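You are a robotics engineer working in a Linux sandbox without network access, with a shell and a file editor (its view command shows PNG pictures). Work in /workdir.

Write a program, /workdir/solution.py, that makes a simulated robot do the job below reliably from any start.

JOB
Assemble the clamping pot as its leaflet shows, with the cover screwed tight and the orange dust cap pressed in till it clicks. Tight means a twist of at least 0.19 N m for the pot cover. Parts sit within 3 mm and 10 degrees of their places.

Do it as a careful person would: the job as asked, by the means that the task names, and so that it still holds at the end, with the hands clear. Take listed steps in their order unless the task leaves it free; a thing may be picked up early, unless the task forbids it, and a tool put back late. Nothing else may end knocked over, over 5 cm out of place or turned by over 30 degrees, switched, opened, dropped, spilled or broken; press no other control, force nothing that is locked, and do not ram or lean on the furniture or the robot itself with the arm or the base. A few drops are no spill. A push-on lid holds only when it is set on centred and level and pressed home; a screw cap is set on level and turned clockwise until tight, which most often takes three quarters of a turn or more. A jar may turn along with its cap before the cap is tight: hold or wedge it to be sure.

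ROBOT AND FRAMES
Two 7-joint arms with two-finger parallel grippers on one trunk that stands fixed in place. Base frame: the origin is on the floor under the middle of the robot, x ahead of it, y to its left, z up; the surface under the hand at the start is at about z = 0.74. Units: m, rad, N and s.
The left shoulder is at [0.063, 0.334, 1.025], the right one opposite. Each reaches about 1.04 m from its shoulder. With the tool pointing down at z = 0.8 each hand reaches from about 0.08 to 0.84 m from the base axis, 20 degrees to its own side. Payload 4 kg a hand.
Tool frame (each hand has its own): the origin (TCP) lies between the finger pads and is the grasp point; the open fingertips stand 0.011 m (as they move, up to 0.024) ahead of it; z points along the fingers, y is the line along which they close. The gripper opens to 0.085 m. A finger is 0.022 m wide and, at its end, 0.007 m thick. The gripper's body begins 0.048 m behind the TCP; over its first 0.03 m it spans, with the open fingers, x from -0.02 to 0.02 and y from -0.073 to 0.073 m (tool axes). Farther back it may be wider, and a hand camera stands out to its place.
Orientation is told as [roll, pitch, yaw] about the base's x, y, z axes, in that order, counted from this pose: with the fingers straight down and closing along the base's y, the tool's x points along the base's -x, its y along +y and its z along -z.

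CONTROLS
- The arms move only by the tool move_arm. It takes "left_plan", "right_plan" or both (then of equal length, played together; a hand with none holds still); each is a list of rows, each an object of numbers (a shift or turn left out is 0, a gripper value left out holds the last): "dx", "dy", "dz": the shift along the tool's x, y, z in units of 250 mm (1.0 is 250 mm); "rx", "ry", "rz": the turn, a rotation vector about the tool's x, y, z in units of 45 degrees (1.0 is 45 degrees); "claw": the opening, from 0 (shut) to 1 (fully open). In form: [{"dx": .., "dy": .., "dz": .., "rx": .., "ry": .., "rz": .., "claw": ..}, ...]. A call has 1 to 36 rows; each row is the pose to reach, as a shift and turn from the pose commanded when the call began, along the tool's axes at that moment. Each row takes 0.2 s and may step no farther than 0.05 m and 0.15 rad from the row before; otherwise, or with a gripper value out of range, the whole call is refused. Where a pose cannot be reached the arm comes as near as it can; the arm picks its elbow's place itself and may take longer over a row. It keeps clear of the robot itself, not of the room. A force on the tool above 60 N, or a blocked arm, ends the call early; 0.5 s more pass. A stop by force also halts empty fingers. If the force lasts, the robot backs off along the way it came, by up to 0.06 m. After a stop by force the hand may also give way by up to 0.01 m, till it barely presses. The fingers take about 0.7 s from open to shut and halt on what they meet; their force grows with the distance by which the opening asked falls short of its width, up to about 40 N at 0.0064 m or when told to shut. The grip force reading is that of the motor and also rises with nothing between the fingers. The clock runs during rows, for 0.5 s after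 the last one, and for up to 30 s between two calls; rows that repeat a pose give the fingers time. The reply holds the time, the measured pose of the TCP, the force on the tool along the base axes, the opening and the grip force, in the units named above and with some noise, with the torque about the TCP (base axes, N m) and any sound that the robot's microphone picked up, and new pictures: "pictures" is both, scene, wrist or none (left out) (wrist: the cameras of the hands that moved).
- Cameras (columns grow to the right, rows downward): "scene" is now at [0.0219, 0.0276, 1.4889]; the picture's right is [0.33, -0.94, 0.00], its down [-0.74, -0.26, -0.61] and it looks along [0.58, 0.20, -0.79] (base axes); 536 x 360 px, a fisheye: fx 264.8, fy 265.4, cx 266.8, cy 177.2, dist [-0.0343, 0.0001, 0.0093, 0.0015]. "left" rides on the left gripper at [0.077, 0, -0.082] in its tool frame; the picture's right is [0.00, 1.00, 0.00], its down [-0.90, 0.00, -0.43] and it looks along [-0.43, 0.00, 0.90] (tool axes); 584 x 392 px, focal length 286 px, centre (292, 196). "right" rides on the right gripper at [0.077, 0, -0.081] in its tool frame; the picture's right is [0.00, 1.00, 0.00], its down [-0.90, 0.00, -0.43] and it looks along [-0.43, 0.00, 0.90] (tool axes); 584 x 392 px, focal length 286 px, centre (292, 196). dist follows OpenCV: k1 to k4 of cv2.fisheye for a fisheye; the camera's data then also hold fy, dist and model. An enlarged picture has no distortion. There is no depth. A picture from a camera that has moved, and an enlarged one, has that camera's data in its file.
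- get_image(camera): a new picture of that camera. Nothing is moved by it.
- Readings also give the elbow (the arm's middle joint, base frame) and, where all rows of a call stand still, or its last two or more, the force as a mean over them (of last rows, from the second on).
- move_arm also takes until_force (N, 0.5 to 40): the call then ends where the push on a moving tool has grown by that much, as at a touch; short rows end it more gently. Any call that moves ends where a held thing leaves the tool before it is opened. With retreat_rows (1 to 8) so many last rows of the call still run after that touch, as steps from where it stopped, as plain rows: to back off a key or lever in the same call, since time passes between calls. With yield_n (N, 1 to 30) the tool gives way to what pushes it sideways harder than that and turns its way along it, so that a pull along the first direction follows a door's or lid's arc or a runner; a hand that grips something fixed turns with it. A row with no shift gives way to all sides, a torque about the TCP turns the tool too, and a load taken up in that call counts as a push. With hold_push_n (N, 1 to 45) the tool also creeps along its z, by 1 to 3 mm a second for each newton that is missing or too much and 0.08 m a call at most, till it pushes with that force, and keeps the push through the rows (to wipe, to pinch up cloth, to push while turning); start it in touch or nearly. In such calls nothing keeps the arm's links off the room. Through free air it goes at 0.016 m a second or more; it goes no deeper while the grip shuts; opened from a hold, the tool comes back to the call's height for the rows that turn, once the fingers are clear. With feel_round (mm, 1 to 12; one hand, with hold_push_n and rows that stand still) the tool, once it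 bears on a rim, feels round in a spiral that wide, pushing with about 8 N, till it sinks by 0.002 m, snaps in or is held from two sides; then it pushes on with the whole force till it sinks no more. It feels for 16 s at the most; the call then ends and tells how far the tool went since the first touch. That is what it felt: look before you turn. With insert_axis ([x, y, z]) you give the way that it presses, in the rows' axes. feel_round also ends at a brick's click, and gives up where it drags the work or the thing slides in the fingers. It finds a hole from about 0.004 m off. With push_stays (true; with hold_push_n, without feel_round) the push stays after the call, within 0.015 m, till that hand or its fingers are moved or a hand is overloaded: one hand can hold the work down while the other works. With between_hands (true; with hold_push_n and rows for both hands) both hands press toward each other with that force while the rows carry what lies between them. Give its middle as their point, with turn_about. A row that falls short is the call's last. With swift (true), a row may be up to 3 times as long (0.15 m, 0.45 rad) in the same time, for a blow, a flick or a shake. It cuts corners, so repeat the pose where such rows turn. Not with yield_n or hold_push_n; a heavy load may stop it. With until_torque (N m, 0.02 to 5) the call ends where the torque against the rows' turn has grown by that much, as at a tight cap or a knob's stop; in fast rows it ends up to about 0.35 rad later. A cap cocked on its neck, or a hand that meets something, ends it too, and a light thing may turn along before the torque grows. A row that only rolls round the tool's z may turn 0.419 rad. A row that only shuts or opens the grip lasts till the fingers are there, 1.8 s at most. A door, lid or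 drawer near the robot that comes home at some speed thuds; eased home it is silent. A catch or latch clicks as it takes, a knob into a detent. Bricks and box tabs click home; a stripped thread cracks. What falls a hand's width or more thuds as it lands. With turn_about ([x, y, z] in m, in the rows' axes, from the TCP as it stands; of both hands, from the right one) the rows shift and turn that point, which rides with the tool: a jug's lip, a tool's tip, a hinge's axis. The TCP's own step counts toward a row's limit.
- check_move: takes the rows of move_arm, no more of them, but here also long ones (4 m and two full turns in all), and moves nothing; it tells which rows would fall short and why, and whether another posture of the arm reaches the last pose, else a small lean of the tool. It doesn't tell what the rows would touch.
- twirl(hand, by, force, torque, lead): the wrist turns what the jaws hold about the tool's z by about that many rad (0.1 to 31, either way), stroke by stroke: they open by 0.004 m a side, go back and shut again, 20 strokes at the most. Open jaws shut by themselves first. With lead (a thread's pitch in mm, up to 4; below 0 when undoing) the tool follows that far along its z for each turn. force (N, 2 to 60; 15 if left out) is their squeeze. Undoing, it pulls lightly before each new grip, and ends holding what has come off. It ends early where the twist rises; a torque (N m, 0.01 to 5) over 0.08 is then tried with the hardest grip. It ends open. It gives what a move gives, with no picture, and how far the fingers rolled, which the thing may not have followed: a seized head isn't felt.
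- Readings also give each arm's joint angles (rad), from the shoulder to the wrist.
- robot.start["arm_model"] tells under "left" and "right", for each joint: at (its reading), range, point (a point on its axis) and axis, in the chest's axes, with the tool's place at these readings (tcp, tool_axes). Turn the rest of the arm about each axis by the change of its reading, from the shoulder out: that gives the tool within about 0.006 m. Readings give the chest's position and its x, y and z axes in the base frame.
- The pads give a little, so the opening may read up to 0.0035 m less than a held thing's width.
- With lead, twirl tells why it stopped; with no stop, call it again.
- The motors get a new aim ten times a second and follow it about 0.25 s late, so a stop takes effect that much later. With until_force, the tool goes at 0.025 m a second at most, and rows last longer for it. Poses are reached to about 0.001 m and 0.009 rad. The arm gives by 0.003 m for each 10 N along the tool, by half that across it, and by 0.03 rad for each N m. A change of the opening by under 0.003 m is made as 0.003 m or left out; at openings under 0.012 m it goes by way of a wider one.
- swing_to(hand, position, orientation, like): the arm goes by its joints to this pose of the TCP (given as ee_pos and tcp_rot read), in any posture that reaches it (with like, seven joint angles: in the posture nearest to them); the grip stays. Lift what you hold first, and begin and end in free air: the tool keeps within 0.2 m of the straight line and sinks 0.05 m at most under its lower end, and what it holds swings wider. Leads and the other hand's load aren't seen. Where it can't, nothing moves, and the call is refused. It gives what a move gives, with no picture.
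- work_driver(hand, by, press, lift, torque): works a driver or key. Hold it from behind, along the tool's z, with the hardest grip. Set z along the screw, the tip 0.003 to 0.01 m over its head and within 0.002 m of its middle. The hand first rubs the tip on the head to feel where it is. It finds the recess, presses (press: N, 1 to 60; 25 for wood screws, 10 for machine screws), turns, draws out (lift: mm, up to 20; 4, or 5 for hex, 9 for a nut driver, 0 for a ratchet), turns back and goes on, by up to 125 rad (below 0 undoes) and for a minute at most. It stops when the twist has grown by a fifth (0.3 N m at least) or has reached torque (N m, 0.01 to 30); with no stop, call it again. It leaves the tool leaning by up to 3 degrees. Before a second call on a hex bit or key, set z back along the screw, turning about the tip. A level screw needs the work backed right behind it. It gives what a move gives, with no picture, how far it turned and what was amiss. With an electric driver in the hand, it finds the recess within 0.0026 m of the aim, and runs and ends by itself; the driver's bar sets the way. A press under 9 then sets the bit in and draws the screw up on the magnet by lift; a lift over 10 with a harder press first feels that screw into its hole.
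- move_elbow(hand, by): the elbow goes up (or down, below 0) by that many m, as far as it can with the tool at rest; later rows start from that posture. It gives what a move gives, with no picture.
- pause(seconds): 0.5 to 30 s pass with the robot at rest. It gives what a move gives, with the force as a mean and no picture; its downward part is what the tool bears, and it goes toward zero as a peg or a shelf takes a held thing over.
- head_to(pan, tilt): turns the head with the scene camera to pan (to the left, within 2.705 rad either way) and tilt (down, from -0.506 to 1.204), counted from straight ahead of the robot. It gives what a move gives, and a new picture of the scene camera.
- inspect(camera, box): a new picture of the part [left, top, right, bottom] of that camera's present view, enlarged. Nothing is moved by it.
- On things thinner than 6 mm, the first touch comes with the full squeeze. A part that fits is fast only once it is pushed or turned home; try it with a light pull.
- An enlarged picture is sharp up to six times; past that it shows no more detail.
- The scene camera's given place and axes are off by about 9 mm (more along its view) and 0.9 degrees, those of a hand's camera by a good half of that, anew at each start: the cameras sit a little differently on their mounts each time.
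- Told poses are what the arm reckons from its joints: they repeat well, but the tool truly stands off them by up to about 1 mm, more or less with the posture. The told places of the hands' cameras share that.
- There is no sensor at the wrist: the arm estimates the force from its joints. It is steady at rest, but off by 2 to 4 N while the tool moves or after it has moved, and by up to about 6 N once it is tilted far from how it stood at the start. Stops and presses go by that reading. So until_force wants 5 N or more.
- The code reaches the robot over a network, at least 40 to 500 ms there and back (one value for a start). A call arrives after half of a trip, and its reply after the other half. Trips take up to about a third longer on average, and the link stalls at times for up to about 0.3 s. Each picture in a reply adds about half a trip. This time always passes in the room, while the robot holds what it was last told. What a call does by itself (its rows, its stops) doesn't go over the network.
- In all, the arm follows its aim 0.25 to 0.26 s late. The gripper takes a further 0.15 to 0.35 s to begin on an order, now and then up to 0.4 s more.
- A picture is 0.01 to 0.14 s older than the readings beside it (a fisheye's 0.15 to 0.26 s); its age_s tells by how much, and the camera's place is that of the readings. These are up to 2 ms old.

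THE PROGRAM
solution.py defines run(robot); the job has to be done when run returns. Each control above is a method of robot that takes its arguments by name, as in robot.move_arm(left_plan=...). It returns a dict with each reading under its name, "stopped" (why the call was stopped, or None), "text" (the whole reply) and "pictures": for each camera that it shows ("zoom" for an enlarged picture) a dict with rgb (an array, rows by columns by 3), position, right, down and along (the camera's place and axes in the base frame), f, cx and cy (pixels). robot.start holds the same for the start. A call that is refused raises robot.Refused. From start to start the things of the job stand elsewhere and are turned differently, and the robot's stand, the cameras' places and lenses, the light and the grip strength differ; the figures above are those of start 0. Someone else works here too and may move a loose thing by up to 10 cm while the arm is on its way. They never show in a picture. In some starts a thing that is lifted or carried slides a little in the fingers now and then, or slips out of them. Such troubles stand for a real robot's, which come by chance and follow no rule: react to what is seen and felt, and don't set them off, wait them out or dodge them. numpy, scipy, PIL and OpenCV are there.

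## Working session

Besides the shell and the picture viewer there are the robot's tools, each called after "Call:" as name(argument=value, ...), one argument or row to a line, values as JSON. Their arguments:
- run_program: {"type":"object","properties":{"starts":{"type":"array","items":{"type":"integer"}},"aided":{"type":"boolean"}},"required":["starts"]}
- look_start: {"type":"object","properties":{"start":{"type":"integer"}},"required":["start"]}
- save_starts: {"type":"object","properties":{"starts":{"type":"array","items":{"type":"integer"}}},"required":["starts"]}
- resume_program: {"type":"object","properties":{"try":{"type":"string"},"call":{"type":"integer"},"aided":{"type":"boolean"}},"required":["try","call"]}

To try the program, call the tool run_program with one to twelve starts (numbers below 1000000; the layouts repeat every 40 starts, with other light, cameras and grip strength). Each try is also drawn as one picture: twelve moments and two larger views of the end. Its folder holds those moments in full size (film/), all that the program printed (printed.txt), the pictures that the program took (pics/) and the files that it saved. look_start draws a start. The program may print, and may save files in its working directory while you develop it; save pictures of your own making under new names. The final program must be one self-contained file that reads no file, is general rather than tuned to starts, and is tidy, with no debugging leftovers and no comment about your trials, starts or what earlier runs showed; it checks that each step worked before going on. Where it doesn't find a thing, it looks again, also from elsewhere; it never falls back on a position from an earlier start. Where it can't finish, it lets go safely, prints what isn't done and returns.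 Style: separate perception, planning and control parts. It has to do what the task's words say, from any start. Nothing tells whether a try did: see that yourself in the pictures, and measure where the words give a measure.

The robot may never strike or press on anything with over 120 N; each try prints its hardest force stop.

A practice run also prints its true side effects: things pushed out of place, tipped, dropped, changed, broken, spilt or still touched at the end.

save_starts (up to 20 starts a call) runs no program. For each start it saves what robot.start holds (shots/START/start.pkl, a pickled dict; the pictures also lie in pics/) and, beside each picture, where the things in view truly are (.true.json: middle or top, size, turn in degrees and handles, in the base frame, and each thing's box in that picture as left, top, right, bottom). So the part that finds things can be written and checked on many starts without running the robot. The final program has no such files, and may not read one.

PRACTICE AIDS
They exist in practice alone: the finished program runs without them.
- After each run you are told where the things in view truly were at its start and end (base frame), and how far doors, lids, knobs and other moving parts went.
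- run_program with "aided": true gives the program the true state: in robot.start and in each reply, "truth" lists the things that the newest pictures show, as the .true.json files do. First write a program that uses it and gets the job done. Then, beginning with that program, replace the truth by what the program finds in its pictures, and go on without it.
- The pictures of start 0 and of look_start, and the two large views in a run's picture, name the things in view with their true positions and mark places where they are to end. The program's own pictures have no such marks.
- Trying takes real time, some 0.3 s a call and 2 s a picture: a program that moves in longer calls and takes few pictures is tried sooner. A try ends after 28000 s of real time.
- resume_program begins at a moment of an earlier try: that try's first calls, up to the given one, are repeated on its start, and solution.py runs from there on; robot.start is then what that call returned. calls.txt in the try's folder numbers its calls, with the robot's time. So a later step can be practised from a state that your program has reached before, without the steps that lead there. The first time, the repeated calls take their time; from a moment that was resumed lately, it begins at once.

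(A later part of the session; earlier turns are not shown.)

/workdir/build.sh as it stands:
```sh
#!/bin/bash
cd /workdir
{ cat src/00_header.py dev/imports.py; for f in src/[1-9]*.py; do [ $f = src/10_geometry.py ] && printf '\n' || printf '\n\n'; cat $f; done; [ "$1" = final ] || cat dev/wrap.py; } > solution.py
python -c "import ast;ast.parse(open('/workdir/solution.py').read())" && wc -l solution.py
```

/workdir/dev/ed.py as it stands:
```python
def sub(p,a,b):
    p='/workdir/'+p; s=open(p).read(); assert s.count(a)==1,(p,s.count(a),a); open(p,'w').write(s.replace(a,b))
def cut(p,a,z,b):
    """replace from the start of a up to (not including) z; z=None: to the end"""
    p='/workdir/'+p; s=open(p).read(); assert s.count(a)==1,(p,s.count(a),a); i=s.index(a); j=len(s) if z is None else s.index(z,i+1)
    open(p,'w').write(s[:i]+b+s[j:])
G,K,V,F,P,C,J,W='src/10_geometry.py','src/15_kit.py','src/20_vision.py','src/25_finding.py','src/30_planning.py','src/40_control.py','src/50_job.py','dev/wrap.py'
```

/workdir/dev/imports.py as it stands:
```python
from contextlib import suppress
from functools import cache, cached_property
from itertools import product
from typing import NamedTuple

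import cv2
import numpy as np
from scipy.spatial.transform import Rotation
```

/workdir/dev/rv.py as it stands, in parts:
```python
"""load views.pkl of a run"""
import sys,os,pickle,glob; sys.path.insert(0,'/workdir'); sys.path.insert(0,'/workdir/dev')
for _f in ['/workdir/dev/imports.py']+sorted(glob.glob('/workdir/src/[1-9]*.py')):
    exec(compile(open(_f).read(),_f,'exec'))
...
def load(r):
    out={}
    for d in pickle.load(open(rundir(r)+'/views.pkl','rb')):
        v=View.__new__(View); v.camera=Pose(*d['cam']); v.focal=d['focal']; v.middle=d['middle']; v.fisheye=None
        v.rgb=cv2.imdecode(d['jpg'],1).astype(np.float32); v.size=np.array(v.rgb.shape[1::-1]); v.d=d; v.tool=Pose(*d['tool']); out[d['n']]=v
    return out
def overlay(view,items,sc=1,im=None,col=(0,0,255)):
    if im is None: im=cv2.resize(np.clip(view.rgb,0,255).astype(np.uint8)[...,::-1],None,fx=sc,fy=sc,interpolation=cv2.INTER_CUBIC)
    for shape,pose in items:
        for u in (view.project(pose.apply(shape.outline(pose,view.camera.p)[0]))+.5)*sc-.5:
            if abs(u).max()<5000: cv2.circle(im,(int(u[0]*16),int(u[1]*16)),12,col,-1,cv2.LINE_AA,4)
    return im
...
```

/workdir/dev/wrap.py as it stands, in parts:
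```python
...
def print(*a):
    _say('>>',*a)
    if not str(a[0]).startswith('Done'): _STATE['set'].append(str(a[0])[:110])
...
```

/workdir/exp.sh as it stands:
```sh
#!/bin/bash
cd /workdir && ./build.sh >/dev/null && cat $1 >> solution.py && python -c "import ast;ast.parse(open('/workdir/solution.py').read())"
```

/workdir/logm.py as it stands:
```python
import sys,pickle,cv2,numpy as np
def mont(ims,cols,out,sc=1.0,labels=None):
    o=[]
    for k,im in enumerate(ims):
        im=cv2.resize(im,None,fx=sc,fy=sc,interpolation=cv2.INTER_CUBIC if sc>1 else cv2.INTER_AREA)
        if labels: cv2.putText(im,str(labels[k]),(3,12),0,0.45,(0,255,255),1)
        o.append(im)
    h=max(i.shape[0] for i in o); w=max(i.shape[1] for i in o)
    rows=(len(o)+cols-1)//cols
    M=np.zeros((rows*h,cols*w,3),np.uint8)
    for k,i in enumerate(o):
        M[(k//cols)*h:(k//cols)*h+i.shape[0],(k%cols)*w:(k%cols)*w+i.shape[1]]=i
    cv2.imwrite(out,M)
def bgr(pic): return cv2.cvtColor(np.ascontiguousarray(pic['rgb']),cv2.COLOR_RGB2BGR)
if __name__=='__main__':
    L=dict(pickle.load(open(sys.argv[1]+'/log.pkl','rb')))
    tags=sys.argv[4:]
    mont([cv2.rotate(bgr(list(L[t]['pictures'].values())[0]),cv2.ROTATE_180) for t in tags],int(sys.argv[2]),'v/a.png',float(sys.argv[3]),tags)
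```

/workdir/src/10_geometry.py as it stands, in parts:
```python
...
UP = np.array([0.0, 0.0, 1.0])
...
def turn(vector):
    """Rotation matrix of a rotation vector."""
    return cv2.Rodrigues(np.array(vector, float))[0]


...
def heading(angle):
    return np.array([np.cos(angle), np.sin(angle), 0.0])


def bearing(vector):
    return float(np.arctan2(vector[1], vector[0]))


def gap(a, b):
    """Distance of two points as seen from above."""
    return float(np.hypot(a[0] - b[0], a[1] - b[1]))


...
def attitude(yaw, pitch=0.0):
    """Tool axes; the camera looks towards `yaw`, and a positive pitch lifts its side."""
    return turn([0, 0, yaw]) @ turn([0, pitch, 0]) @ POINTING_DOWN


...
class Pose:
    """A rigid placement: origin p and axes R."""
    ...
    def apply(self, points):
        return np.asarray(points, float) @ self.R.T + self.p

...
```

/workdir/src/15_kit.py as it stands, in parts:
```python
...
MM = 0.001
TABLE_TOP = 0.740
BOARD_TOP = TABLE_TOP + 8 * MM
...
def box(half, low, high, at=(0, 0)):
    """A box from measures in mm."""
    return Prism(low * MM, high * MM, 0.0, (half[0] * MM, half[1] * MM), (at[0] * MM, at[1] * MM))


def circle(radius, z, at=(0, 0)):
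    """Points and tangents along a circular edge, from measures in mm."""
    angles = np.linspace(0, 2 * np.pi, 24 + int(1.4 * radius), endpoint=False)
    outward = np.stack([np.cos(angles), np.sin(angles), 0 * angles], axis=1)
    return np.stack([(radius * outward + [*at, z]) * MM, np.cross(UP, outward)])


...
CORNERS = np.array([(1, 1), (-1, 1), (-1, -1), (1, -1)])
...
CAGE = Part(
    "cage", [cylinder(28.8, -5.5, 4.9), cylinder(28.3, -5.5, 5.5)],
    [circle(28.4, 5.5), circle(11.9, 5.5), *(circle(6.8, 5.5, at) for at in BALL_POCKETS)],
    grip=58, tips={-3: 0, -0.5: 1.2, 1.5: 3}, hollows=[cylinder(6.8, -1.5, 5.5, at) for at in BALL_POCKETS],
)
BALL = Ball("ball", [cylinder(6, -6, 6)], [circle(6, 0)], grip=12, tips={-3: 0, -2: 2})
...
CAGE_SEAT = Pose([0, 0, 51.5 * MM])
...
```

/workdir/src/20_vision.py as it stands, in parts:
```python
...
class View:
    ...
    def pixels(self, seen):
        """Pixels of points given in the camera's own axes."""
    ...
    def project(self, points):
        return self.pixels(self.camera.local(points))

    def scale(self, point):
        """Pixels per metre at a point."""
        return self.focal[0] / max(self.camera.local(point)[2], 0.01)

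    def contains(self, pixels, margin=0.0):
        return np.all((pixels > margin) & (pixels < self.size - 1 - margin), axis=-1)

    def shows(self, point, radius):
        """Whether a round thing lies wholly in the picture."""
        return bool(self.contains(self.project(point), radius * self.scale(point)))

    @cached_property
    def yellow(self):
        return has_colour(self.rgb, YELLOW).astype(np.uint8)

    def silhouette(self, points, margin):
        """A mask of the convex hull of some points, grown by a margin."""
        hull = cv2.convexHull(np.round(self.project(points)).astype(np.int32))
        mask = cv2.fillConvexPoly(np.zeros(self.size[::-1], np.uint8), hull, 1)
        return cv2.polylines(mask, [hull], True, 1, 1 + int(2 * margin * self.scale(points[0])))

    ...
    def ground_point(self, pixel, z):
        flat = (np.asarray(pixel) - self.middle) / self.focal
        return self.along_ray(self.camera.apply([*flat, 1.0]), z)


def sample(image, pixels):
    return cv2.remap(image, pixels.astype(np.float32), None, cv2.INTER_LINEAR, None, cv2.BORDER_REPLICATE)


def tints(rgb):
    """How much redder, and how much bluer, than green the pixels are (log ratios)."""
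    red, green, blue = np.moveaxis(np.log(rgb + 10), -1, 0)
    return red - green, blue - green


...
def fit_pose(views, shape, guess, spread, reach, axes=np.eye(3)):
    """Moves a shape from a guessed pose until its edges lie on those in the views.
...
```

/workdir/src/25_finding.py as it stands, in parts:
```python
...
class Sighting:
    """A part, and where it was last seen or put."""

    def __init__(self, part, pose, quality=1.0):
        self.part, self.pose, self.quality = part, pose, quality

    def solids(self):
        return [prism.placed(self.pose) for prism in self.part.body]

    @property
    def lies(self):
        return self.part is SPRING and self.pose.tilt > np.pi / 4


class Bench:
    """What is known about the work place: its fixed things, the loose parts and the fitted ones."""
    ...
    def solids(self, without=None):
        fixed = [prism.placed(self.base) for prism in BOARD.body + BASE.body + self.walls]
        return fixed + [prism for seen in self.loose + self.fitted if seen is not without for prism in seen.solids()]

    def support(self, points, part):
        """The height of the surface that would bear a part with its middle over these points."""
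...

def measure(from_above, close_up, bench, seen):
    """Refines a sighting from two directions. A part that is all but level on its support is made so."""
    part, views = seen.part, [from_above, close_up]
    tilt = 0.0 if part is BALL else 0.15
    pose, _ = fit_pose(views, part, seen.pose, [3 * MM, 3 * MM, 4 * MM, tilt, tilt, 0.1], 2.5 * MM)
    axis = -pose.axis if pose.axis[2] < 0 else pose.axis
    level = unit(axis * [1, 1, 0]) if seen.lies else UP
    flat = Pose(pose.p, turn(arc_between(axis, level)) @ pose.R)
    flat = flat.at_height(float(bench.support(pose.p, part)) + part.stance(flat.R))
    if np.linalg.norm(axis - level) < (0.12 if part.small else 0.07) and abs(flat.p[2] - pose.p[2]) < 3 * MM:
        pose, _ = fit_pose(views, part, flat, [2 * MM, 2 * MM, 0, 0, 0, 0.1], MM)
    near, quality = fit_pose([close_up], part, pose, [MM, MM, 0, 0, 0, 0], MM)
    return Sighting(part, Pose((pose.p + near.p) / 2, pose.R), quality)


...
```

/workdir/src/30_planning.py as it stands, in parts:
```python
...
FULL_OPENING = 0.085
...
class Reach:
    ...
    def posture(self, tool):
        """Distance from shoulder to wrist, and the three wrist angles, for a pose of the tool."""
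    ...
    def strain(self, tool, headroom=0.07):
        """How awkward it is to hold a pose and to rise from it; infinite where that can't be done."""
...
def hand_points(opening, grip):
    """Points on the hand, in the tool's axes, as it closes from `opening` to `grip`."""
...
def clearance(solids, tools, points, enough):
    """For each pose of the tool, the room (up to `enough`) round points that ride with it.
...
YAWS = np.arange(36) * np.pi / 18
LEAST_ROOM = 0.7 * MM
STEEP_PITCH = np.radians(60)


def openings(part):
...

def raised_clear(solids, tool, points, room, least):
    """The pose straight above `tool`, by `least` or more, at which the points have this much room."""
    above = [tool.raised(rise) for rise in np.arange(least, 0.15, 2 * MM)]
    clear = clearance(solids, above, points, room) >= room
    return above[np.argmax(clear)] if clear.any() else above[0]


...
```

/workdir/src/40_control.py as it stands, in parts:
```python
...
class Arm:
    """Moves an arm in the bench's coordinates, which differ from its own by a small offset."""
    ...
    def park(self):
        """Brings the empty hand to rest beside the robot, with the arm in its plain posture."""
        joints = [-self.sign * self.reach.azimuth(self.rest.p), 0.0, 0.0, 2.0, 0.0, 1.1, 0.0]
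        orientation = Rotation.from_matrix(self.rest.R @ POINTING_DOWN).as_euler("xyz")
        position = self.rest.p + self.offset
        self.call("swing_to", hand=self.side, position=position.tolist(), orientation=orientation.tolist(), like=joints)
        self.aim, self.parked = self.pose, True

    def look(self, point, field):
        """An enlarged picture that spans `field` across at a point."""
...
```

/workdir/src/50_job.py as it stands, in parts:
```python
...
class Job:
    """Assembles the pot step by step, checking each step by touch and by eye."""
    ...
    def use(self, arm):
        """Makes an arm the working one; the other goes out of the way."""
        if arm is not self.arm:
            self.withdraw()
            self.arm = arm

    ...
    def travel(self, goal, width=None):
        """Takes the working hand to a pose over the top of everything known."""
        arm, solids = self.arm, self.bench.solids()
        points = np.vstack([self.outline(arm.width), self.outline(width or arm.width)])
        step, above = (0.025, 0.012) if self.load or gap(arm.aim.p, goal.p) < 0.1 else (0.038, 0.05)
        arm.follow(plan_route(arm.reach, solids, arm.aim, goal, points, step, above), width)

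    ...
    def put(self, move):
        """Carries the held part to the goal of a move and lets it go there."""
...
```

Call:
run_program(
  starts=[12],
  aided=true,
)

```text
start 12: the program ran to its end; ended at 158 s after 39 calls; force stops 0; side effects: none; picture: runs/025_start12/film.png
truly, at the start (base frame, m): die spring middle [0.601, 0.341, 0.759], turned -172.0 degrees; die spring middle [0.562, 0.372, 0.751], turned 79.0 degrees; die spring middle [0.66, 0.373, 0.751], turned -83.0 degrees; die spring middle [0.627, 0.129, 0.759], turned 119.0 degrees; pot piston middle [0.463, 0.337, 0.756], turned -55.0 degrees; ball cage middle [0.469, 0.138, 0.753], turned -17.0 degrees; steel ball middle [0.543, 0.104, 0.754], turned -36.0 degrees; steel ball middle [0.613, 0.383, 0.746], turned -10.0 degrees; pot cover middle [0.571, -0.269, 0.783], turned 124.0 degrees; dust cap middle [0.639, -0.087, 0.759], turned -88.0 degrees; sliding jaw middle [0.61, 0.528, 0.751], turned 92.0 degrees; clamping knob middle [0.697, 0.508, 0.758], turned -90.0 degrees; pot kit board middle [0.52, 0.02, 0.75], turned -90.0 degrees; clamping pot base middle [0.55, 0.02, 0.772], turned -90.0 degrees; fixed jaw middle [0.61, 0.592, 0.751], turned 92.0 degrees; aluminium billet middle [0.701, 0.59, 0.757], turned 2.0 degrees
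truly, at the end (base frame, m): die spring middle [0.601, 0.341, 0.759], turned -172.0 degrees; die spring middle [0.562, 0.372, 0.751], turned 79.0 degrees; die spring middle [0.66, 0.373, 0.751], turned -83.0 degrees; die spring middle [0.627, 0.129, 0.759], turned 119.0 degrees; pot piston middle [0.463, 0.337, 0.756], turned -55.0 degrees; ball cage middle [0.469, 0.138, 0.753], turned -17.0 degrees; steel ball middle [0.543, 0.104, 0.754], turned -36.0 degrees; steel ball middle [0.613, 0.383, 0.746], turned -10.0 degrees; pot cover middle [0.571, -0.269, 0.783], turned 124.0 degrees; dust cap middle [0.639, -0.087, 0.759], turned -88.0 degrees; towel middle [0.795, 0.246, 0.754], its own corners [[0.778, 0.24, 0.741], [0.741, 0.158, 0.749], [0.846, 0.16, 0.741], [0.881, 0.363, 0.741]], 26% lying open; clamping knob middle [0.697, 0.508, 0.758], turned -90.0 degrees; clamping pot base middle [0.55, 0.02, 0.772], turned -90.0 degrees; sliding jaw middle [0.61, 0.528, 0.751], turned 92.0 degrees; pot kit board middle [0.52, 0.02, 0.75], turned -90.0 degrees; aluminium billet middle [0.701, 0.59, 0.757], turned 2.0 degrees
(0.15, 0.2) False 0.4 [-1.  1.  2.]; (0.165, 0.2) False -0.2 [ 1. -2.  1.]; (0.175, 0.2) False 1.5 [-0. -1.  4.]; (0.185, 0.2) False 1.9 [-1. -1.  4.]; (0.2, 0.2) False 1.7 [-0. -2.  5.]; the left arm fell short
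the left arm fell short
(0.165, 0.275) True 8.1 [-0. -0.  3.]; (0.175, 0.275) False -0.1 [-0.  1.  2.]; (0.19, 0.275) False 1.2 [-0.  0.  3.]; (0.21, 0.275) False 1.2 [1. 1. 5.]; (0.24, 0.3) False 0.6 [1. 2. 3.]; the left arm fell short
the left arm fell short
the left arm fell short
the left arm fell short
clean
```

```bash
cd /workdir; cat > /tmp/p2.py <<'EOF'
import sys; sys.path.insert(0,'/workdir/dev')
from ed import *
sub(P,'''def raised_clear(''','''def plan_low_view(arms, solids, point, yaw):
    """An arm and a pose of its tool from which its camera sees a point from low down, looking towards `yaw`."""
    points, options = hand_points(FULL_OPENING, FULL_OPENING), []
    sight = np.sin(LOW_SIGHT) * heading(yaw) - np.cos(LOW_SIGHT) * UP
    for arm, lean, aside, twist in product(arms, np.arange(0.2, 1.1, 0.15), (-0.8, -0.4, 0, 0.4, 0.8), YAWS[::2]):
        axes = turn(-lean * heading(yaw + aside + np.pi / 2)) @ attitude(twist)
        column, row = arm.lens.pixels(sight @ axes @ arm.mount.R) / arm.lens.size
        if 0.17 < column < 0.83 and 0.17 < row < 0.45:
            for distance in (0.22, 0.26, 0.3, 0.35):
                tool = Pose(point - distance * sight - axes @ arm.mount.p, axes)
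                options.append((arm.reach.strain(tool) + 10 * distance + 0.5 * arm.parked, arm, tool))
    for cost, arm, tool in sorted(options, key=lambda option: option[0]):
        if np.isfinite(cost) and clearance(solids, [tool], points, 0.02)[0] > 0.015:
            return arm, tool
    return None


def raised_clear(''')
sub(P,'''STEEP_PITCH = np.radians(60)
''','''STEEP_PITCH = np.radians(60)
LOW_SIGHT = np.radians(66)
''')
EOF
python /tmp/p2.py; cat > /tmp/q.py <<'EOF'
import sys,time; sys.path.insert(0,'/workdir/dev')
from rv import *
class R: pass
r=R(); r.start=pickle.load(open('shots/9/start.pkl','rb')); arms=[Arm(r,'right'),Arm(r,'left')]
print([ (a['range']) for a in [r.start['arm_model']['left']]])
for bx in (.55,.6,.7):
  for by in (-.18,-.08,.02):
    b=Bench(Pose([bx,by,BOARD_TOP]),[]); b.fitted=[Sighting(CAGE,b.base@CAGE_SEAT)]
    out=[]
    for y,yaw in ((.17,.3),(.25,0),(.31,-.4)):
        t=time.time(); P=b.base.apply([.19,y,-.002]); o=plan_low_view(arms,b.solids(),P,yaw)
        out.append(o and (o[0].side[0],np.round(o[0].reach.posture(o[1]),2).tolist(),round(np.linalg.norm((o[1]@o[0].mount).p-P),2),round(time.time()-t,1)))
    print(bx,by,out)
EOF
python /tmp/q.py
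```

```text
[[[-3.05433, 3.05433], [-2.19911, 2.19911], [-3.05433, 3.05433], [0.03491, 2.53073], [-3.05433, 3.05433], [-2.04204, 2.04204], [-3.05433, 3.05433]]]
0.55 -0.18 [('l', [0.6, 0.79, 1.02, -0.81], np.float64(0.22), 0.1), ('r', [0.55, -0.96, 0.76, 0.57], np.float64(0.22), 0.1), ('r', [0.66, -0.92, 1.09, 0.66], np.float64(0.22), 0.1)]
0.55 -0.08 [('l', [0.53, 0.93, 0.84, -0.72], np.float64(0.22), 0.1), ('r', [0.63, -0.8, 0.96, 0.71], np.float64(0.22), 0.1), ('r', [0.68, -1.34, 0.94, 0.55], np.float64(0.22), 0.1)]
0.55 0.02 [('l', [0.47, 1.13, 0.68, -0.63], np.float64(0.22), 0.1), ('r', [0.66, -0.96, 0.82, 0.85], np.float64(0.22), 0.1), ('l', [0.44, -1.3, 0.58, 0.68], np.float64(0.22), 0.1)]
0.6 -0.18 [('l', [0.63, 0.76, 1.06, -0.93], np.float64(0.22), 0.1), ('r', [0.59, -0.9, 0.78, 0.71], np.float64(0.22), 0.1), ('r', [0.66, -1.1, 1.11, 0.2], np.float64(0.22), 0.1)]
0.6 -0.08 [('l', [0.57, 0.88, 0.87, -0.85], np.float64(0.22), 0.1), ('r', [0.66, -0.75, 1.0, 0.84], np.float64(0.22), 0.1), ('r', [0.68, -1.36, 0.88, 0.22], np.float64(0.22), 0.1)]
0.6 0.02 [('l', [0.52, 1.04, 0.7, -0.79], np.float64(0.22), 0.1), ('r', [0.67, -1.16, 0.82, 0.74], np.float64(0.22), 0.1), ('l', [0.49, -1.16, 0.6, 0.87], np.float64(0.22), 0.1)]
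0.7 -0.18 [('l', [0.64, 1.04, 0.75, -0.71], np.float64(0.22), 0.1), ('r', [0.66, -0.74, 0.88, 1.03], np.float64(0.22), 0.1), ('l', [0.56, -1.01, 0.43, 1.05], np.float64(0.22), 0.1)]
0.7 -0.08 [('l', [0.65, 0.76, 0.98, -1.14], np.float64(0.22), 0.1), ('l', [0.55, 1.07, 0.45, -0.89], np.float64(0.22), 0.1), ('l', [0.55, -1.04, 0.53, 0.87], np.float64(0.22), 0.1)]
0.7 0.02 [('l', [0.61, 0.85, 0.8, -1.12], np.float64(0.22), 0.1), ('l', [0.55, 1.02, 0.37, -1.41], np.float64(0.22), 0.1), ('l', [0.56, -0.98, 0.65, 0.79], np.float64(0.22), 0.1)]
```

```bash
cd /workdir; cat > dev/e2.py <<'EOF'

def _run(robot):
    job=Job(robot)
    for a in job.arms: a.park()
    B=_STATE['B']*[1,1,0]+[0,0,BOARD_TOP]; job.bench=b=Bench(Pose(B),[]); b.fitted=[Sighting(CAGE,b.base@CAGE_SEAT)]
    b.walls=[box((130,160),0,27,(-20,220))]
    for y,yaw in ((.25,0),(.17,.3),(.31,-.5),(.23,.3)):
        P=b.base.apply([.19,y,-.002]); arm,tool=plan_low_view(job.arms,b.solids(),P,yaw)
        try:
            job.use(arm); job.travel(tool,FULL_OPENING); v=arm.look(P,.2)
            if y==.25: arm.look(P,.1)
        except Setback as e: _b.print(e)
EOF
./exp.sh dev/e2.py
```

```text
(no output)
```

Call:
run_program(
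  starts=[49,52,89,92,129,132],
  aided=true,
)

```text
start 49: the program ran to its end; ended at 38 s after 12 calls; force stops 0; side effects: none; picture: runs/026_start49/film.png
truly, at the start (base frame, m): die spring middle [0.55, 0.143, 0.759], turned 0.0 degrees; die spring middle [0.597, 0.176, 0.751], turned 150.0 degrees; die spring middle [0.539, 0.108, 0.759], turned 141.0 degrees; die spring middle [0.419, 0.058, 0.759], turned 164.0 degrees; pot piston middle [0.454, 0.14, 0.756], turned -42.0 degrees; ball cage middle [0.486, -0.02, 0.753], turned 81.0 degrees; steel ball middle [0.628, -0.103, 0.754], turned 128.0 degrees; steel ball middle [0.609, -0.065, 0.754], turned 132.0 degrees; pot cover middle [0.561, -0.286, 0.783], turned -87.0 degrees; dust cap middle [0.665, -0.326, 0.759], turned 139.0 degrees; clamping pot base middle [0.55, -0.18, 0.772], turned -90.0 degrees; pot kit board middle [0.52, -0.18, 0.75], turned -90.0 degrees; leaflet middle [0.801, -0.347, 0.873], turned -90.0 degrees; sliding jaw middle [0.61, 0.328, 0.751], turned 92.0 degrees; clamping knob middle [0.697, 0.308, 0.758], turned -90.0 degrees; fixed jaw middle [0.61, 0.392, 0.751], turned 92.0 degrees
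truly, at the end (base frame, m): die spring middle [0.55, 0.143, 0.759], turned 0.0 degrees; die spring middle [0.597, 0.176, 0.751], turned 150.0 degrees; die spring middle [0.539, 0.108, 0.759], turned 141.0 degrees; die spring middle [0.419, 0.058, 0.759], turned 164.0 degrees; pot piston middle [0.454, 0.14, 0.756], turned -42.0 degrees; ball cage middle [0.486, -0.02, 0.753], turned 81.0 degrees; steel ball middle [0.628, -0.103, 0.754], turned 128.0 degrees; steel ball middle [0.609, -0.065, 0.754], turned 132.0 degrees; steel ball middle [0.737, 0.06, 0.746], turned 103.0 degrees; pot cover middle [0.561, -0.286, 0.783], turned -87.0 degrees; dust cap middle [0.665, -0.326, 0.759], turned 139.0 degrees; towel middle [0.796, 0.045, 0.759], its own corners [[0.779, 0.036, 0.741], [0.737, -0.039, 0.752], [0.846, -0.04, 0.741], [0.881, 0.163, 0.741]], 25% lying open; clamping pot base middle [0.55, -0.18, 0.772], turned -90.0 degrees; pot kit board middle [0.52, -0.18, 0.75], turned -90.0 degrees; leaflet middle [0.801, -0.347, 0.873], turned -90.0 degrees; clamping knob middle [0.697, 0.308, 0.758], turned -90.0 degrees
clean

start 52: the program ran to its end; ended at 55 s after 16 calls; force stops 0; side effects: none; picture: runs/026_start52/film.png
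truly, at the start (base frame, m): die spring middle [0.601, 0.341, 0.759], turned -172.0 degrees; die spring middle [0.562, 0.372, 0.751], turned 79.0 degrees; die spring middle [0.66, 0.373, 0.751], turned -83.0 degrees; die spring middle [0.627, 0.129, 0.759], turned 119.0 degrees; pot piston middle [0.463, 0.337, 0.756], turned -55.0 degrees; ball cage middle [0.469, 0.138, 0.753], turned -17.0 degrees; steel ball middle [0.543, 0.104, 0.754], turned -36.0 degrees; steel ball middle [0.613, 0.383, 0.746], turned -10.0 degrees; pot cover middle [0.571, -0.269, 0.783], turned 124.0 degrees; dust cap middle [0.639, -0.087, 0.759], turned -88.0 degrees; clamping pot base middle [0.55, 0.02, 0.772], turned -90.0 degrees; pot kit board middle [0.52, 0.02, 0.75], turned -90.0 degrees; sliding jaw middle [0.61, 0.528, 0.751], turned 92.0 degrees; leaflet middle [0.809, -0.177, 0.873], turned -93.0 degrees
truly, at the end (base frame, m): die spring middle [0.601, 0.341, 0.759], turned -172.0 degrees; die spring middle [0.562, 0.372, 0.751], turned 79.0 degrees; die spring middle [0.66, 0.373, 0.751], turned -83.0 degrees; die spring middle [0.627, 0.129, 0.759], turned 119.0 degrees; pot piston middle [0.463, 0.337, 0.756], turned -55.0 degrees; ball cage middle [0.469, 0.138, 0.753], turned -17.0 degrees; steel ball middle [0.543, 0.104, 0.754], turned -36.0 degrees; steel ball middle [0.613, 0.383, 0.746], turned -10.0 degrees; steel ball middle [0.734, 0.271, 0.746], turned 97.0 degrees; pot cover middle [0.571, -0.269, 0.783], turned 124.0 degrees; dust cap middle [0.639, -0.087, 0.759], turned -88.0 degrees; towel middle [0.796, 0.245, 0.759], its own corners [[0.779, 0.236, 0.741], [0.737, 0.161, 0.752], [0.846, 0.16, 0.741], [0.881, 0.363, 0.741]], 25% lying open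; clamping knob middle [0.697, 0.508, 0.758], turned -90.0 degrees; sliding jaw middle [0.61, 0.528, 0.751], turned 92.0 degrees; pot kit board middle [0.52, 0.02, 0.75], turned -90.0 degrees; clamping pot base middle [0.55, 0.02, 0.772], turned -90.0 degrees
clean

start 89: the program ran to its end; ended at 36 s after 12 calls; force stops 0; side effects: none; picture: runs/026_start89/film.png
truly, at the start (base frame, m): die spring middle [0.55, 0.143, 0.759], turned 0.0 degrees; die spring middle [0.597, 0.176, 0.751], turned 150.0 degrees; die spring middle [0.539, 0.108, 0.759], turned 141.0 degrees; die spring middle [0.419, 0.058, 0.759], turned 164.0 degrees; pot piston middle [0.454, 0.14, 0.756], turned -42.0 degrees; ball cage middle [0.486, -0.02, 0.753], turned 81.0 degrees; steel ball middle [0.628, -0.103, 0.754], turned 128.0 degrees; steel ball middle [0.609, -0.065, 0.754], turned 132.0 degrees; pot cover middle [0.561, -0.286, 0.783], turned -87.0 degrees; dust cap middle [0.665, -0.326, 0.759], turned 139.0 degrees; sliding jaw middle [0.61, 0.328, 0.751], turned 92.0 degrees; clamping knob middle [0.697, 0.308, 0.758], turned -90.0 degrees; fixed jaw middle [0.61, 0.392, 0.751], turned 92.0 degrees; clamping pot base middle [0.55, -0.18, 0.772], turned -90.0 degrees; pot kit board middle [0.52, -0.18, 0.75], turned -90.0 degrees; aluminium billet middle [0.701, 0.39, 0.757], turned 2.0 degrees
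truly, at the end (base frame, m): die spring middle [0.55, 0.143, 0.759], turned 0.0 degrees; die spring middle [0.597, 0.176, 0.751], turned 150.0 degrees; die spring middle [0.539, 0.108, 0.759], turned 141.0 degrees; die spring middle [0.419, 0.058, 0.759], turned 164.0 degrees; pot piston middle [0.454, 0.14, 0.756], turned -42.0 degrees; ball cage middle [0.486, -0.02, 0.753], turned 81.0 degrees; steel ball middle [0.628, -0.103, 0.754], turned 128.0 degrees; steel ball middle [0.609, -0.065, 0.754], turned 132.0 degrees; steel ball middle [0.737, 0.06, 0.746], turned 103.0 degrees; pot cover middle [0.561, -0.286, 0.783], turned -87.0 degrees; dust cap middle [0.665, -0.326, 0.759], turned 139.0 degrees; towel middle [0.796, 0.045, 0.759], its own corners [[0.779, 0.036, 0.741], [0.737, -0.039, 0.752], [0.846, -0.04, 0.741], [0.881, 0.163, 0.741]], 25% lying open; clamping pot base middle [0.55, -0.18, 0.772], turned -90.0 degrees; pot kit board middle [0.52, -0.18, 0.75], turned -90.0 degrees; leaflet middle [0.801, -0.347, 0.873], turned -90.0 degrees; clamping knob middle [0.697, 0.308, 0.758], turned -90.0 degrees
clean

start 92: the program ran to its end; ended at 51 s after 16 calls; force stops 0; side effects: none; picture: runs/026_start92/film.png
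truly, at the start (base frame, m): die spring middle [0.601, 0.341, 0.759], turned -172.0 degrees; die spring middle [0.562, 0.372, 0.751], turned 79.0 degrees; die spring middle [0.66, 0.373, 0.751], turned -83.0 degrees; die spring middle [0.627, 0.129, 0.759], turned 119.0 degrees; pot piston middle [0.463, 0.337, 0.756], turned -55.0 degrees; ball cage middle [0.469, 0.138, 0.753], turned -17.0 degrees; steel ball middle [0.543, 0.104, 0.754], turned -36.0 degrees; steel ball middle [0.613, 0.383, 0.746], turned -10.0 degrees; pot cover middle [0.571, -0.269, 0.783], turned 124.0 degrees; dust cap middle [0.639, -0.087, 0.759], turned -88.0 degrees; clamping pot base middle [0.55, 0.02, 0.772], turned -90.0 degrees; pot kit board middle [0.52, 0.02, 0.75], turned -90.0 degrees; leaflet middle [0.809, -0.177, 0.873], turned -93.0 degrees; sliding jaw middle [0.61, 0.528, 0.751], turned 92.0 degrees
truly, at the end (base frame, m): die spring middle [0.601, 0.341, 0.759], turned -172.0 degrees; die spring middle [0.562, 0.372, 0.751], turned 79.0 degrees; die spring middle [0.66, 0.373, 0.751], turned -83.0 degrees; die spring middle [0.627, 0.129, 0.759], turned 119.0 degrees; pot piston middle [0.463, 0.337, 0.756], turned -55.0 degrees; ball cage middle [0.469, 0.138, 0.753], turned -17.0 degrees; steel ball middle [0.543, 0.104, 0.754], turned -36.0 degrees; steel ball middle [0.613, 0.383, 0.746], turned -10.0 degrees; steel ball middle [0.734, 0.271, 0.746], turned 97.0 degrees; pot cover middle [0.571, -0.269, 0.783], turned 124.0 degrees; dust cap middle [0.639, -0.087, 0.759], turned -88.0 degrees; towel middle [0.796, 0.245, 0.759], its own corners [[0.779, 0.236, 0.741], [0.737, 0.161, 0.752], [0.846, 0.16, 0.741], [0.881, 0.363, 0.741]], 25% lying open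; clamping knob middle [0.697, 0.508, 0.758], turned -90.0 degrees; sliding jaw middle [0.61, 0.528, 0.751], turned 92.0 degrees; pot kit board middle [0.52, 0.02, 0.75], turned -90.0 degrees; clamping pot base middle [0.55, 0.02, 0.772], turned -90.0 degrees
clean

start 129: the program ran to its end; ended at 36 s after 12 calls; force stops 0; side effects: none; picture: runs/026_start129/film.png
truly, at the start (base frame, m): die spring middle [0.55, 0.143, 0.759], turned 0.0 degrees; die spring middle [0.597, 0.176, 0.751], turned 150.0 degrees; die spring middle [0.539, 0.108, 0.759], turned 141.0 degrees; die spring middle [0.419, 0.058, 0.759], turned 164.0 degrees; pot piston middle [0.454, 0.14, 0.756], turned -42.0 degrees; ball cage middle [0.486, -0.02, 0.753], turned 81.0 degrees; steel ball middle [0.628, -0.103, 0.754], turned 128.0 degrees; steel ball middle [0.609, -0.065, 0.754], turned 132.0 degrees; pot cover middle [0.561, -0.286, 0.783], turned -87.0 degrees; dust cap middle [0.665, -0.326, 0.759], turned 139.0 degrees; sliding jaw middle [0.61, 0.328, 0.751], turned 92.0 degrees; fixed jaw middle [0.61, 0.392, 0.751], turned 92.0 degrees; clamping knob middle [0.697, 0.308, 0.758], turned -90.0 degrees; clamping pot base middle [0.55, -0.18, 0.772], turned -90.0 degrees; pot kit board middle [0.52, -0.18, 0.75], turned -90.0 degrees; aluminium billet middle [0.701, 0.39, 0.757], turned 2.0 degrees
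truly, at the end (base frame, m): die spring middle [0.55, 0.143, 0.759], turned 0.0 degrees; die spring middle [0.597, 0.176, 0.751], turned 150.0 degrees; die spring middle [0.539, 0.108, 0.759], turned 141.0 degrees; die spring middle [0.419, 0.058, 0.759], turned 164.0 degrees; pot piston middle [0.454, 0.14, 0.756], turned -42.0 degrees; ball cage middle [0.486, -0.02, 0.753], turned 81.0 degrees; steel ball middle [0.628, -0.103, 0.754], turned 128.0 degrees; steel ball middle [0.609, -0.065, 0.754], turned 132.0 degrees; steel ball middle [0.737, 0.06, 0.746], turned 103.0 degrees; pot cover middle [0.561, -0.286, 0.783], turned -87.0 degrees; dust cap middle [0.665, -0.326, 0.759], turned 139.0 degrees; towel middle [0.796, 0.045, 0.759], its own corners [[0.779, 0.036, 0.741], [0.737, -0.039, 0.752], [0.846, -0.04, 0.741], [0.881, 0.163, 0.741]], 25% lying open; clamping pot base middle [0.55, -0.18, 0.772], turned -90.0 degrees; pot kit board middle [0.52, -0.18, 0.75], turned -90.0 degrees; leaflet middle [0.801, -0.347, 0.873], turned -90.0 degrees; clamping knob middle [0.697, 0.308, 0.758], turned -90.0 degrees
clean

start 132: the program ran to its end; ended at 53 s after 16 calls; force stops 0; side effects: none; picture: runs/026_start132/film.png
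truly, at the start (base frame, m): die spring middle [0.601, 0.341, 0.759], turned -172.0 degrees; die spring middle [0.562, 0.372, 0.751], turned 79.0 degrees; die spring middle [0.66, 0.373, 0.751], turned -83.0 degrees; die spring middle [0.627, 0.129, 0.759], turned 119.0 degrees; pot piston middle [0.463, 0.337, 0.756], turned -55.0 degrees; ball cage middle [0.469, 0.138, 0.753], turned -17.0 degrees; steel ball middle [0.543, 0.104, 0.754], turned -36.0 degrees; steel ball middle [0.613, 0.383, 0.746], turned -10.0 degrees; pot cover middle [0.571, -0.269, 0.783], turned 124.0 degrees; dust cap middle [0.639, -0.087, 0.759], turned -88.0 degrees; clamping pot base middle [0.55, 0.02, 0.772], turned -90.0 degrees; pot kit board middle [0.52, 0.02, 0.75], turned -90.0 degrees; sliding jaw middle [0.61, 0.528, 0.751], turned 92.0 degrees
truly, at the end (base frame, m): die spring middle [0.601, 0.341, 0.759], turned -172.0 degrees; die spring middle [0.562, 0.372, 0.751], turned 79.0 degrees; die spring middle [0.66, 0.373, 0.751], turned -83.0 degrees; die spring middle [0.627, 0.129, 0.759], turned 119.0 degrees; pot piston middle [0.463, 0.337, 0.756], turned -55.0 degrees; ball cage middle [0.469, 0.138, 0.753], turned -17.0 degrees; steel ball middle [0.543, 0.104, 0.754], turned -36.0 degrees; steel ball middle [0.613, 0.383, 0.746], turned -10.0 degrees; steel ball middle [0.734, 0.271, 0.746], turned 97.0 degrees; pot cover middle [0.571, -0.269, 0.783], turned 124.0 degrees; dust cap middle [0.639, -0.087, 0.759], turned -88.0 degrees; towel middle [0.796, 0.245, 0.759], its own corners [[0.779, 0.236, 0.741], [0.737, 0.161, 0.752], [0.846, 0.16, 0.741], [0.881, 0.363, 0.741]], 25% lying open; clamping knob middle [0.697, 0.508, 0.758], turned -90.0 degrees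; sliding jaw middle [0.61, 0.528, 0.751], turned 92.0 degrees; pot kit board middle [0.52, 0.02, 0.75], turned -90.0 degrees; clamping pot base middle [0.55, 0.02, 0.772], turned -90.0 degrees
clean
```

```bash
cd /workdir; python - <<'EOF'
import sys; sys.path.insert(0,'/workdir/dev')
from rv import *
ims=[];lab=[]
for s in (49,89,129,52,92,132):
  r='26_%d'%s; V=load(r); p=np.array([.737,.06,.746] if s%40==9 else [.734,.271,.746])
  for n,v in V.items():
    u=v.project(p); R=.016*v.scale(p)
    c=cv2.getRectSubPix(v.rgb,(int(2*R),)*2,tuple(map(float,u))); c=cv2.resize(np.clip(c*1.8,0,255).astype(np.uint8)[...,::-1],(180,180),interpolation=cv2.INTER_CUBIC); ims.append(c); lab.append('%d %d'%(s,n))
mont(ims,5,'/workdir/v/b.png',1.0,lab)
EOF
python dev/rv.py 2 0.7 26_49 4 7 9 11 -p 2>&1 | tail -1; python - <<'EOF'
import cv2,numpy as np
a,b=cv2.imread('/workdir/v/a.png'),cv2.imread('/workdir/v/b.png'); print(a.shape,b.shape)
EOF
```

```text
KeyError: 4
(1176, 1314, 3) (1080, 900, 3)
```

View /workdir/v/b.png

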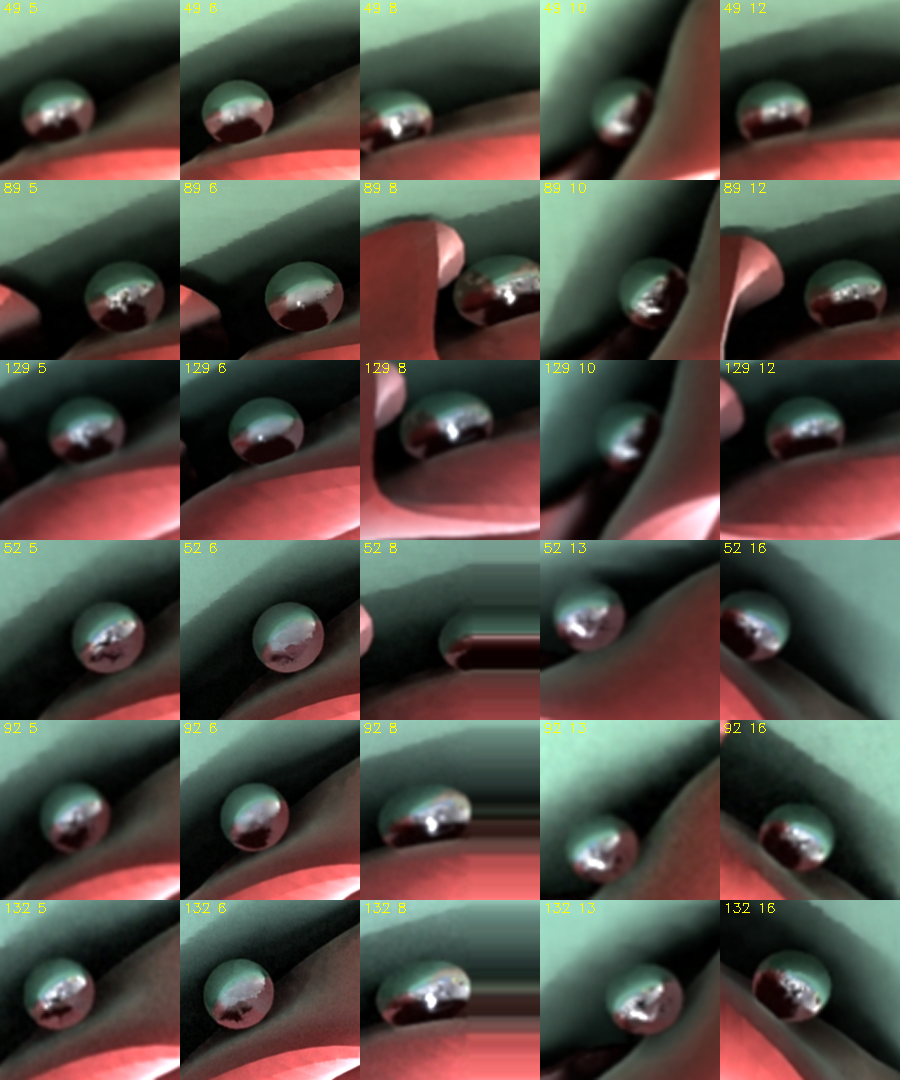

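```bash
cd /workdir; cat > /tmp/p3.py <<'EOF'
import sys; sys.path.insert(0,'/workdir/dev')
from ed import *
sub(F,'''def measure(from_above''','''def find_tucked_ball(view, bench, point):
    """Finds a ball in the shade near a point, in a view from low down: a grey glint in a dark disc."""
    view = view.brightened()
    size = view.scale(point) * MM
    whiteness = view.rgb.min(-1)
    glint = cv2.GaussianBlur(whiteness, (0, 0), 1.3 * size) - cv2.GaussianBlur(whiteness, (0, 0), 6 * size)
    red, blue = tints(cv2.GaussianBlur(view.rgb, (0, 0), size))
    glint *= (abs(red) < 0.08) & (abs(blue) < 0.1)
    rows, columns = np.nonzero((glint == cv2.dilate(glint, np.ones((int(8 * size),) * 2))) & (glint > 20))
    found = []
    for pixel in zip(columns, rows):
        guess = Pose(view.ground_point(pixel, TABLE_TOP + BALL.radius))
        if gap(guess.p, point) < 0.09 and bench.support(guess.p, BALL) == TABLE_TOP:
            pose, quality = fit_pose([view], BALL, guess, [4 * MM, 4 * MM, 0, 0, 0, 0], 3 * MM)
            found.append(Sighting(BALL, pose, quality, 0.035 * heading(bearing(pose.p - view.camera.p))))
    return max((seen for seen in found if seen.quality > 0.3), key=lambda seen: seen.quality, default=None)


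def measure(from_above''')
sub(F,'''    """A part, and where it was last seen or put."""

    def __init__(self, part, pose, quality=1.0):
        self.part, self.pose, self.quality = part, pose, quality
''','''    """A part, and where it was last seen or put. One under an overhang has a level `way_in` to it."""

    def __init__(self, part, pose, quality=1.0, way_in=None):
        self.part, self.pose, self.quality, self.way_in = part, pose, quality, way_in
''')
sub(V,'''    @cached_property
    def yellow''','''    def brightened(self):
        """The view with its dark tones spread out."""
        view = copy(self)
        view.rgb = 16 * np.sqrt(self.rgb + 2)
        return view

    @cached_property
    def yellow''')
sub('dev/imports.py','from functools','from copy import copy\nfrom functools')
EOF
python /tmp/p3.py; cat > /tmp/q.py <<'EOF'
import sys; sys.path.insert(0,'/workdir/dev')
import rv
from rv import *
log=[]; _f=rv.fit_pose
def f(*a,**k): r=_f(*a,**k); log.append(r); return r
rv.fit_pose=f
ims=[];lab=[]
for s in (49,89,129,52,92,132):
  r='26_%d'%s; V=load(r); p=np.array([.737,.06,.746] if s%40==9 else [.734,.271,.746]); b=Bench(Pose([.55,-.18 if s%40==9 else .02,BOARD_TOP]),[])
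  for (n,v),y in zip(V.items(),(.25,.25,.17,.31,.23)):
    log.clear(); o=find_tucked_ball(v,b,b.base.apply([.19,y,-.002]))
    print(s,n,o and np.round((o.pose.p-p)*1000)[:2],[(int(gap(q.p,p)*1000),round(float(k),2)) for q,k in log])
    if o:
      vb=v.brightened(); im=overlay(vb,[(BALL,o.pose)],3); u=(v.project(o.pose.p)+.5)*3; R=.012*v.scale(p)*3
      ims.append(cv2.resize(cv2.getRectSubPix(im,(int(2*R),)*2,tuple(map(float,u))),(170,170))); lab.append('%d %d'%(s,n))
mont(ims,7,'/workdir/v/b.png',1.0,lab)
EOF
python /tmp/q.py
```

```text
49 5 [ 2. -6.] [(6, 0.64)]
49 6 [ 3. -7.] [(7, 0.72)]
49 8 [ 5. -8.] [(9, 0.66)]
49 10 [ 0. -6.] [(5, 0.64)]
49 12 [ 5. -5.] [(7, 0.61)]
89 5 [15.  2.] [(15, 0.64), (36, 0.53)]
89 6 [15.  2.] [(15, 0.67), (35, 0.3)]
89 8 [13. 13.] [(18, 0.69)]
89 10 [ 12. -11.] [(16, 0.67)]
89 12 [13.  8.] [(15, 0.83)]
129 5 [-9.  1.] [(9, 0.61), (40, 0.47)]
129 6 [-8.  1.] [(8, 0.64), (38, 0.29)]
129 8 [-11.  -6.] [(35, 0.44), (12, 0.64)]
129 10 [-4.  2.] [(4, 0.38)]
129 12 [-9. -3.] [(9, 0.67)]
52 5 [8. 4.] [(9, 0.58), (47, 0.55)]
52 6 [7. 2.] [(7, 0.56), (46, 0.44)]
52 8 [4. 6.] [(20, 0.41), (7, 0.57)]
52 13 [-12.  -1.] [(12, 0.52)]
52 16 [12. -4.] [(12, 0.72)]
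92 5 [-15. -47.] [(5, 0.53), (49, 0.55)]
92 6 [-2. -3.] [(3, 0.81), (49, 0.39)]
92 8 [ 1. -4.] [(34, 0.53), (3, 0.61)]
92 13 [  3. -14.] [(14, 0.52)]
92 16 [12.  6.] [(13, 0.67)]
132 5 [-21. -48.] [(5, 0.59), (52, 0.64)]
132 6 [-7. -5.] [(73, 0.27), (8, 0.88), (52, 0.47)]
132 8 [-0. -4.] [(36, 0.45), (3, 0.57)]
132 13 [ 7. -5.] [(8, 0.64)]
132 16 [ 2. -2.] [(2, 0.73)]
```

View /workdir/v/b.png

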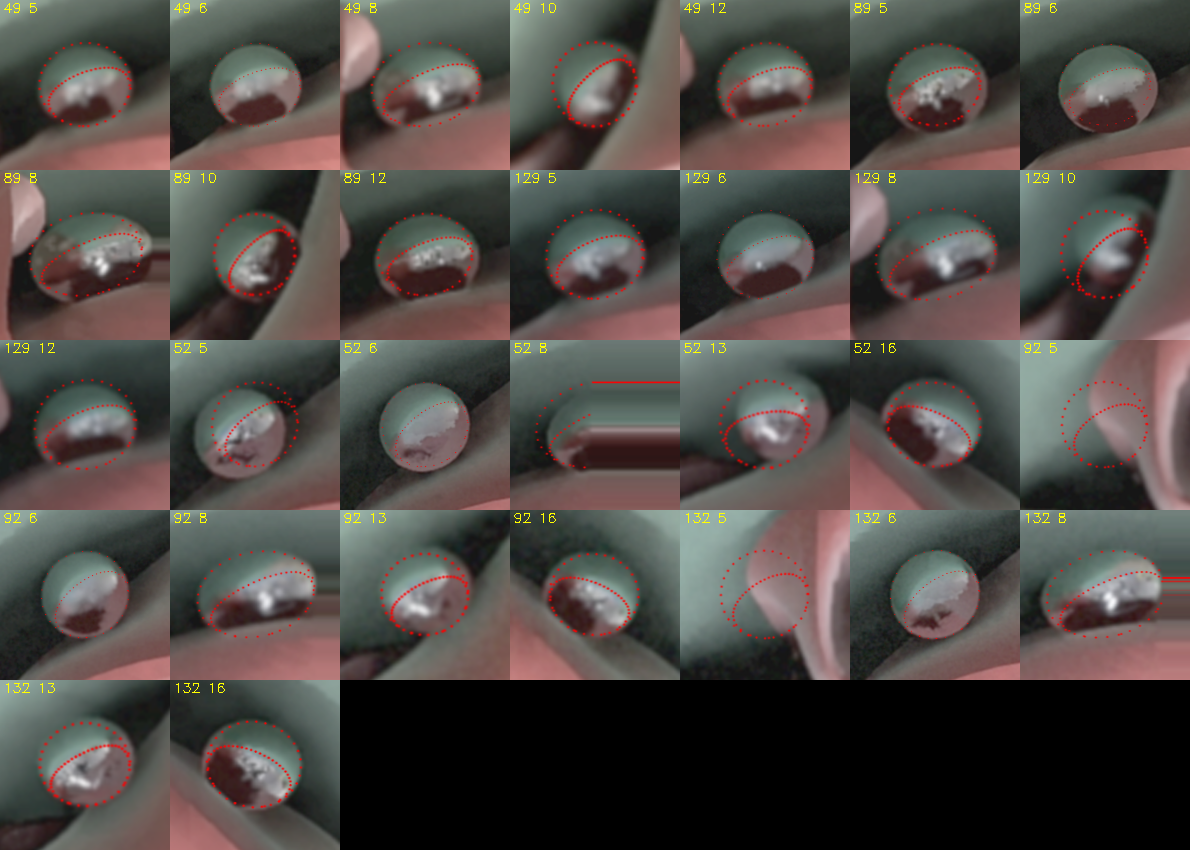

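```bash
cd /workdir; cat > /tmp/p4.py <<'EOF'
import sys; sys.path.insert(0,'/workdir/dev')
from ed import *
cut(F,'def find_tucked_ball','def measure(from_above','''def find_tucked_ball(view, bench, point):
    """Finds a ball in the shade near a point, in a view from low down: a grey glint in a dark disc."""
    view = view.brightened()
    size = view.scale(point) * MM
    tones = cv2.GaussianBlur(view.rgb, (0, 0), 1.2 * size)
    whiteness = tones.min(-1)
    peaks = (whiteness == cv2.dilate(whiteness, np.ones((int(6 * size),) * 2))) & (np.ptp(tones, axis=-1) < 22)
    ring, found = circle(8.5, 0)[0, :, :2] / MM * size, []
    for pixel in np.argwhere(peaks)[:, ::-1]:
        shade = np.percentile(sample(whiteness, (pixel + ring)[None]), 80)
        middle = view.ground_point(pixel, TABLE_TOP + BALL.radius)
        if whiteness[pixel[1], pixel[0]] > shade + 20 and gap(middle, point) < 0.09:
            for start in pixel + np.vstack([CORNERS, [0, 0]]) * 1.5 * size:
                guess = Pose(view.ground_point(start, middle[2]))
                pose, quality = fit_pose([view], BALL, guess, [4 * MM, 4 * MM, 0, 0, 0, 0], 2 * MM)
                found.append(Sighting(BALL, pose, quality, 0.035 * heading(bearing(pose.p - view.camera.p))))
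    found = [seen for seen in found if seen.quality > 0.45 and bench.support(seen.pose.p, BALL) == TABLE_TOP]
    return max(found, key=lambda seen: seen.quality, default=None)


''')
EOF
python /tmp/p4.py; sed -i 's/\[(int(gap(q.p,p)\*1000),round(float(k),2)) for q,k in log\]/[max((round(float(k),2),int(gap(q.p,p)*1000)) for q,k in log[i:i+5]) for i in range(0,len(log),5)]/' /tmp/q.py; python /tmp/q.py
```

```text
49 5 [ 2. -6.] [(0.7, 6)]
49 6 [ 4. -7.] [(0.7, 7)]
49 8 [ 7. -7.] [(0.56, 9)]
49 10 [ 0. -6.] [(0.62, 5)]
49 12 [ 5. -5.] [(0.59, 7)]
89 5 [15.  2.] [(0.66, 15)]
89 6 [15.  2.] [(0.67, 15)]
89 8 [16. 15.] [(0.73, 21)]
89 10 [ 12. -12.] [(0.64, 16)]
89 12 [13.  8.] [(0.84, 15)]
129 5 [-9.  1.] [(0.62, 8)]
129 6 [-8.  1.] [(0.8, 8)]
129 8 [-11.  -6.] [(0.36, 29), (0.64, 12), (0.41, 71)]
129 10 [-2.  4.] [(0.66, 4)]
129 12 [-9. -2.] [(0.67, 9)]
52 5 [4. 4.] [(0.8, 5)]
52 6 [4. 4.] [(0.7, 5)]
52 8 None []
52 13 [-13.   3.] [(0.58, 13)]
52 16 [11. -5.] [(0.73, 12)]
92 5 [-1. -3.] [(0.78, 3)]
92 6 [-2. -3.] [(0.8, 3)]
92 8 [6. 2.] [(0.63, 6)]
92 13 [  3. -13.] [(0.66, 12)]
92 16 [12.  6.] [(0.77, 13)]
132 5 [-6. -5.] [(0.91, 7)]
132 6 [-7. -5.] [(0.88, 8)]
132 8 [2. 1.] [(0.72, 2), (0.63, 3)]
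132 13 [ 7. -4.] [(0.7, 7)]
132 16 [3. 4.] [(0.83, 4)]
```

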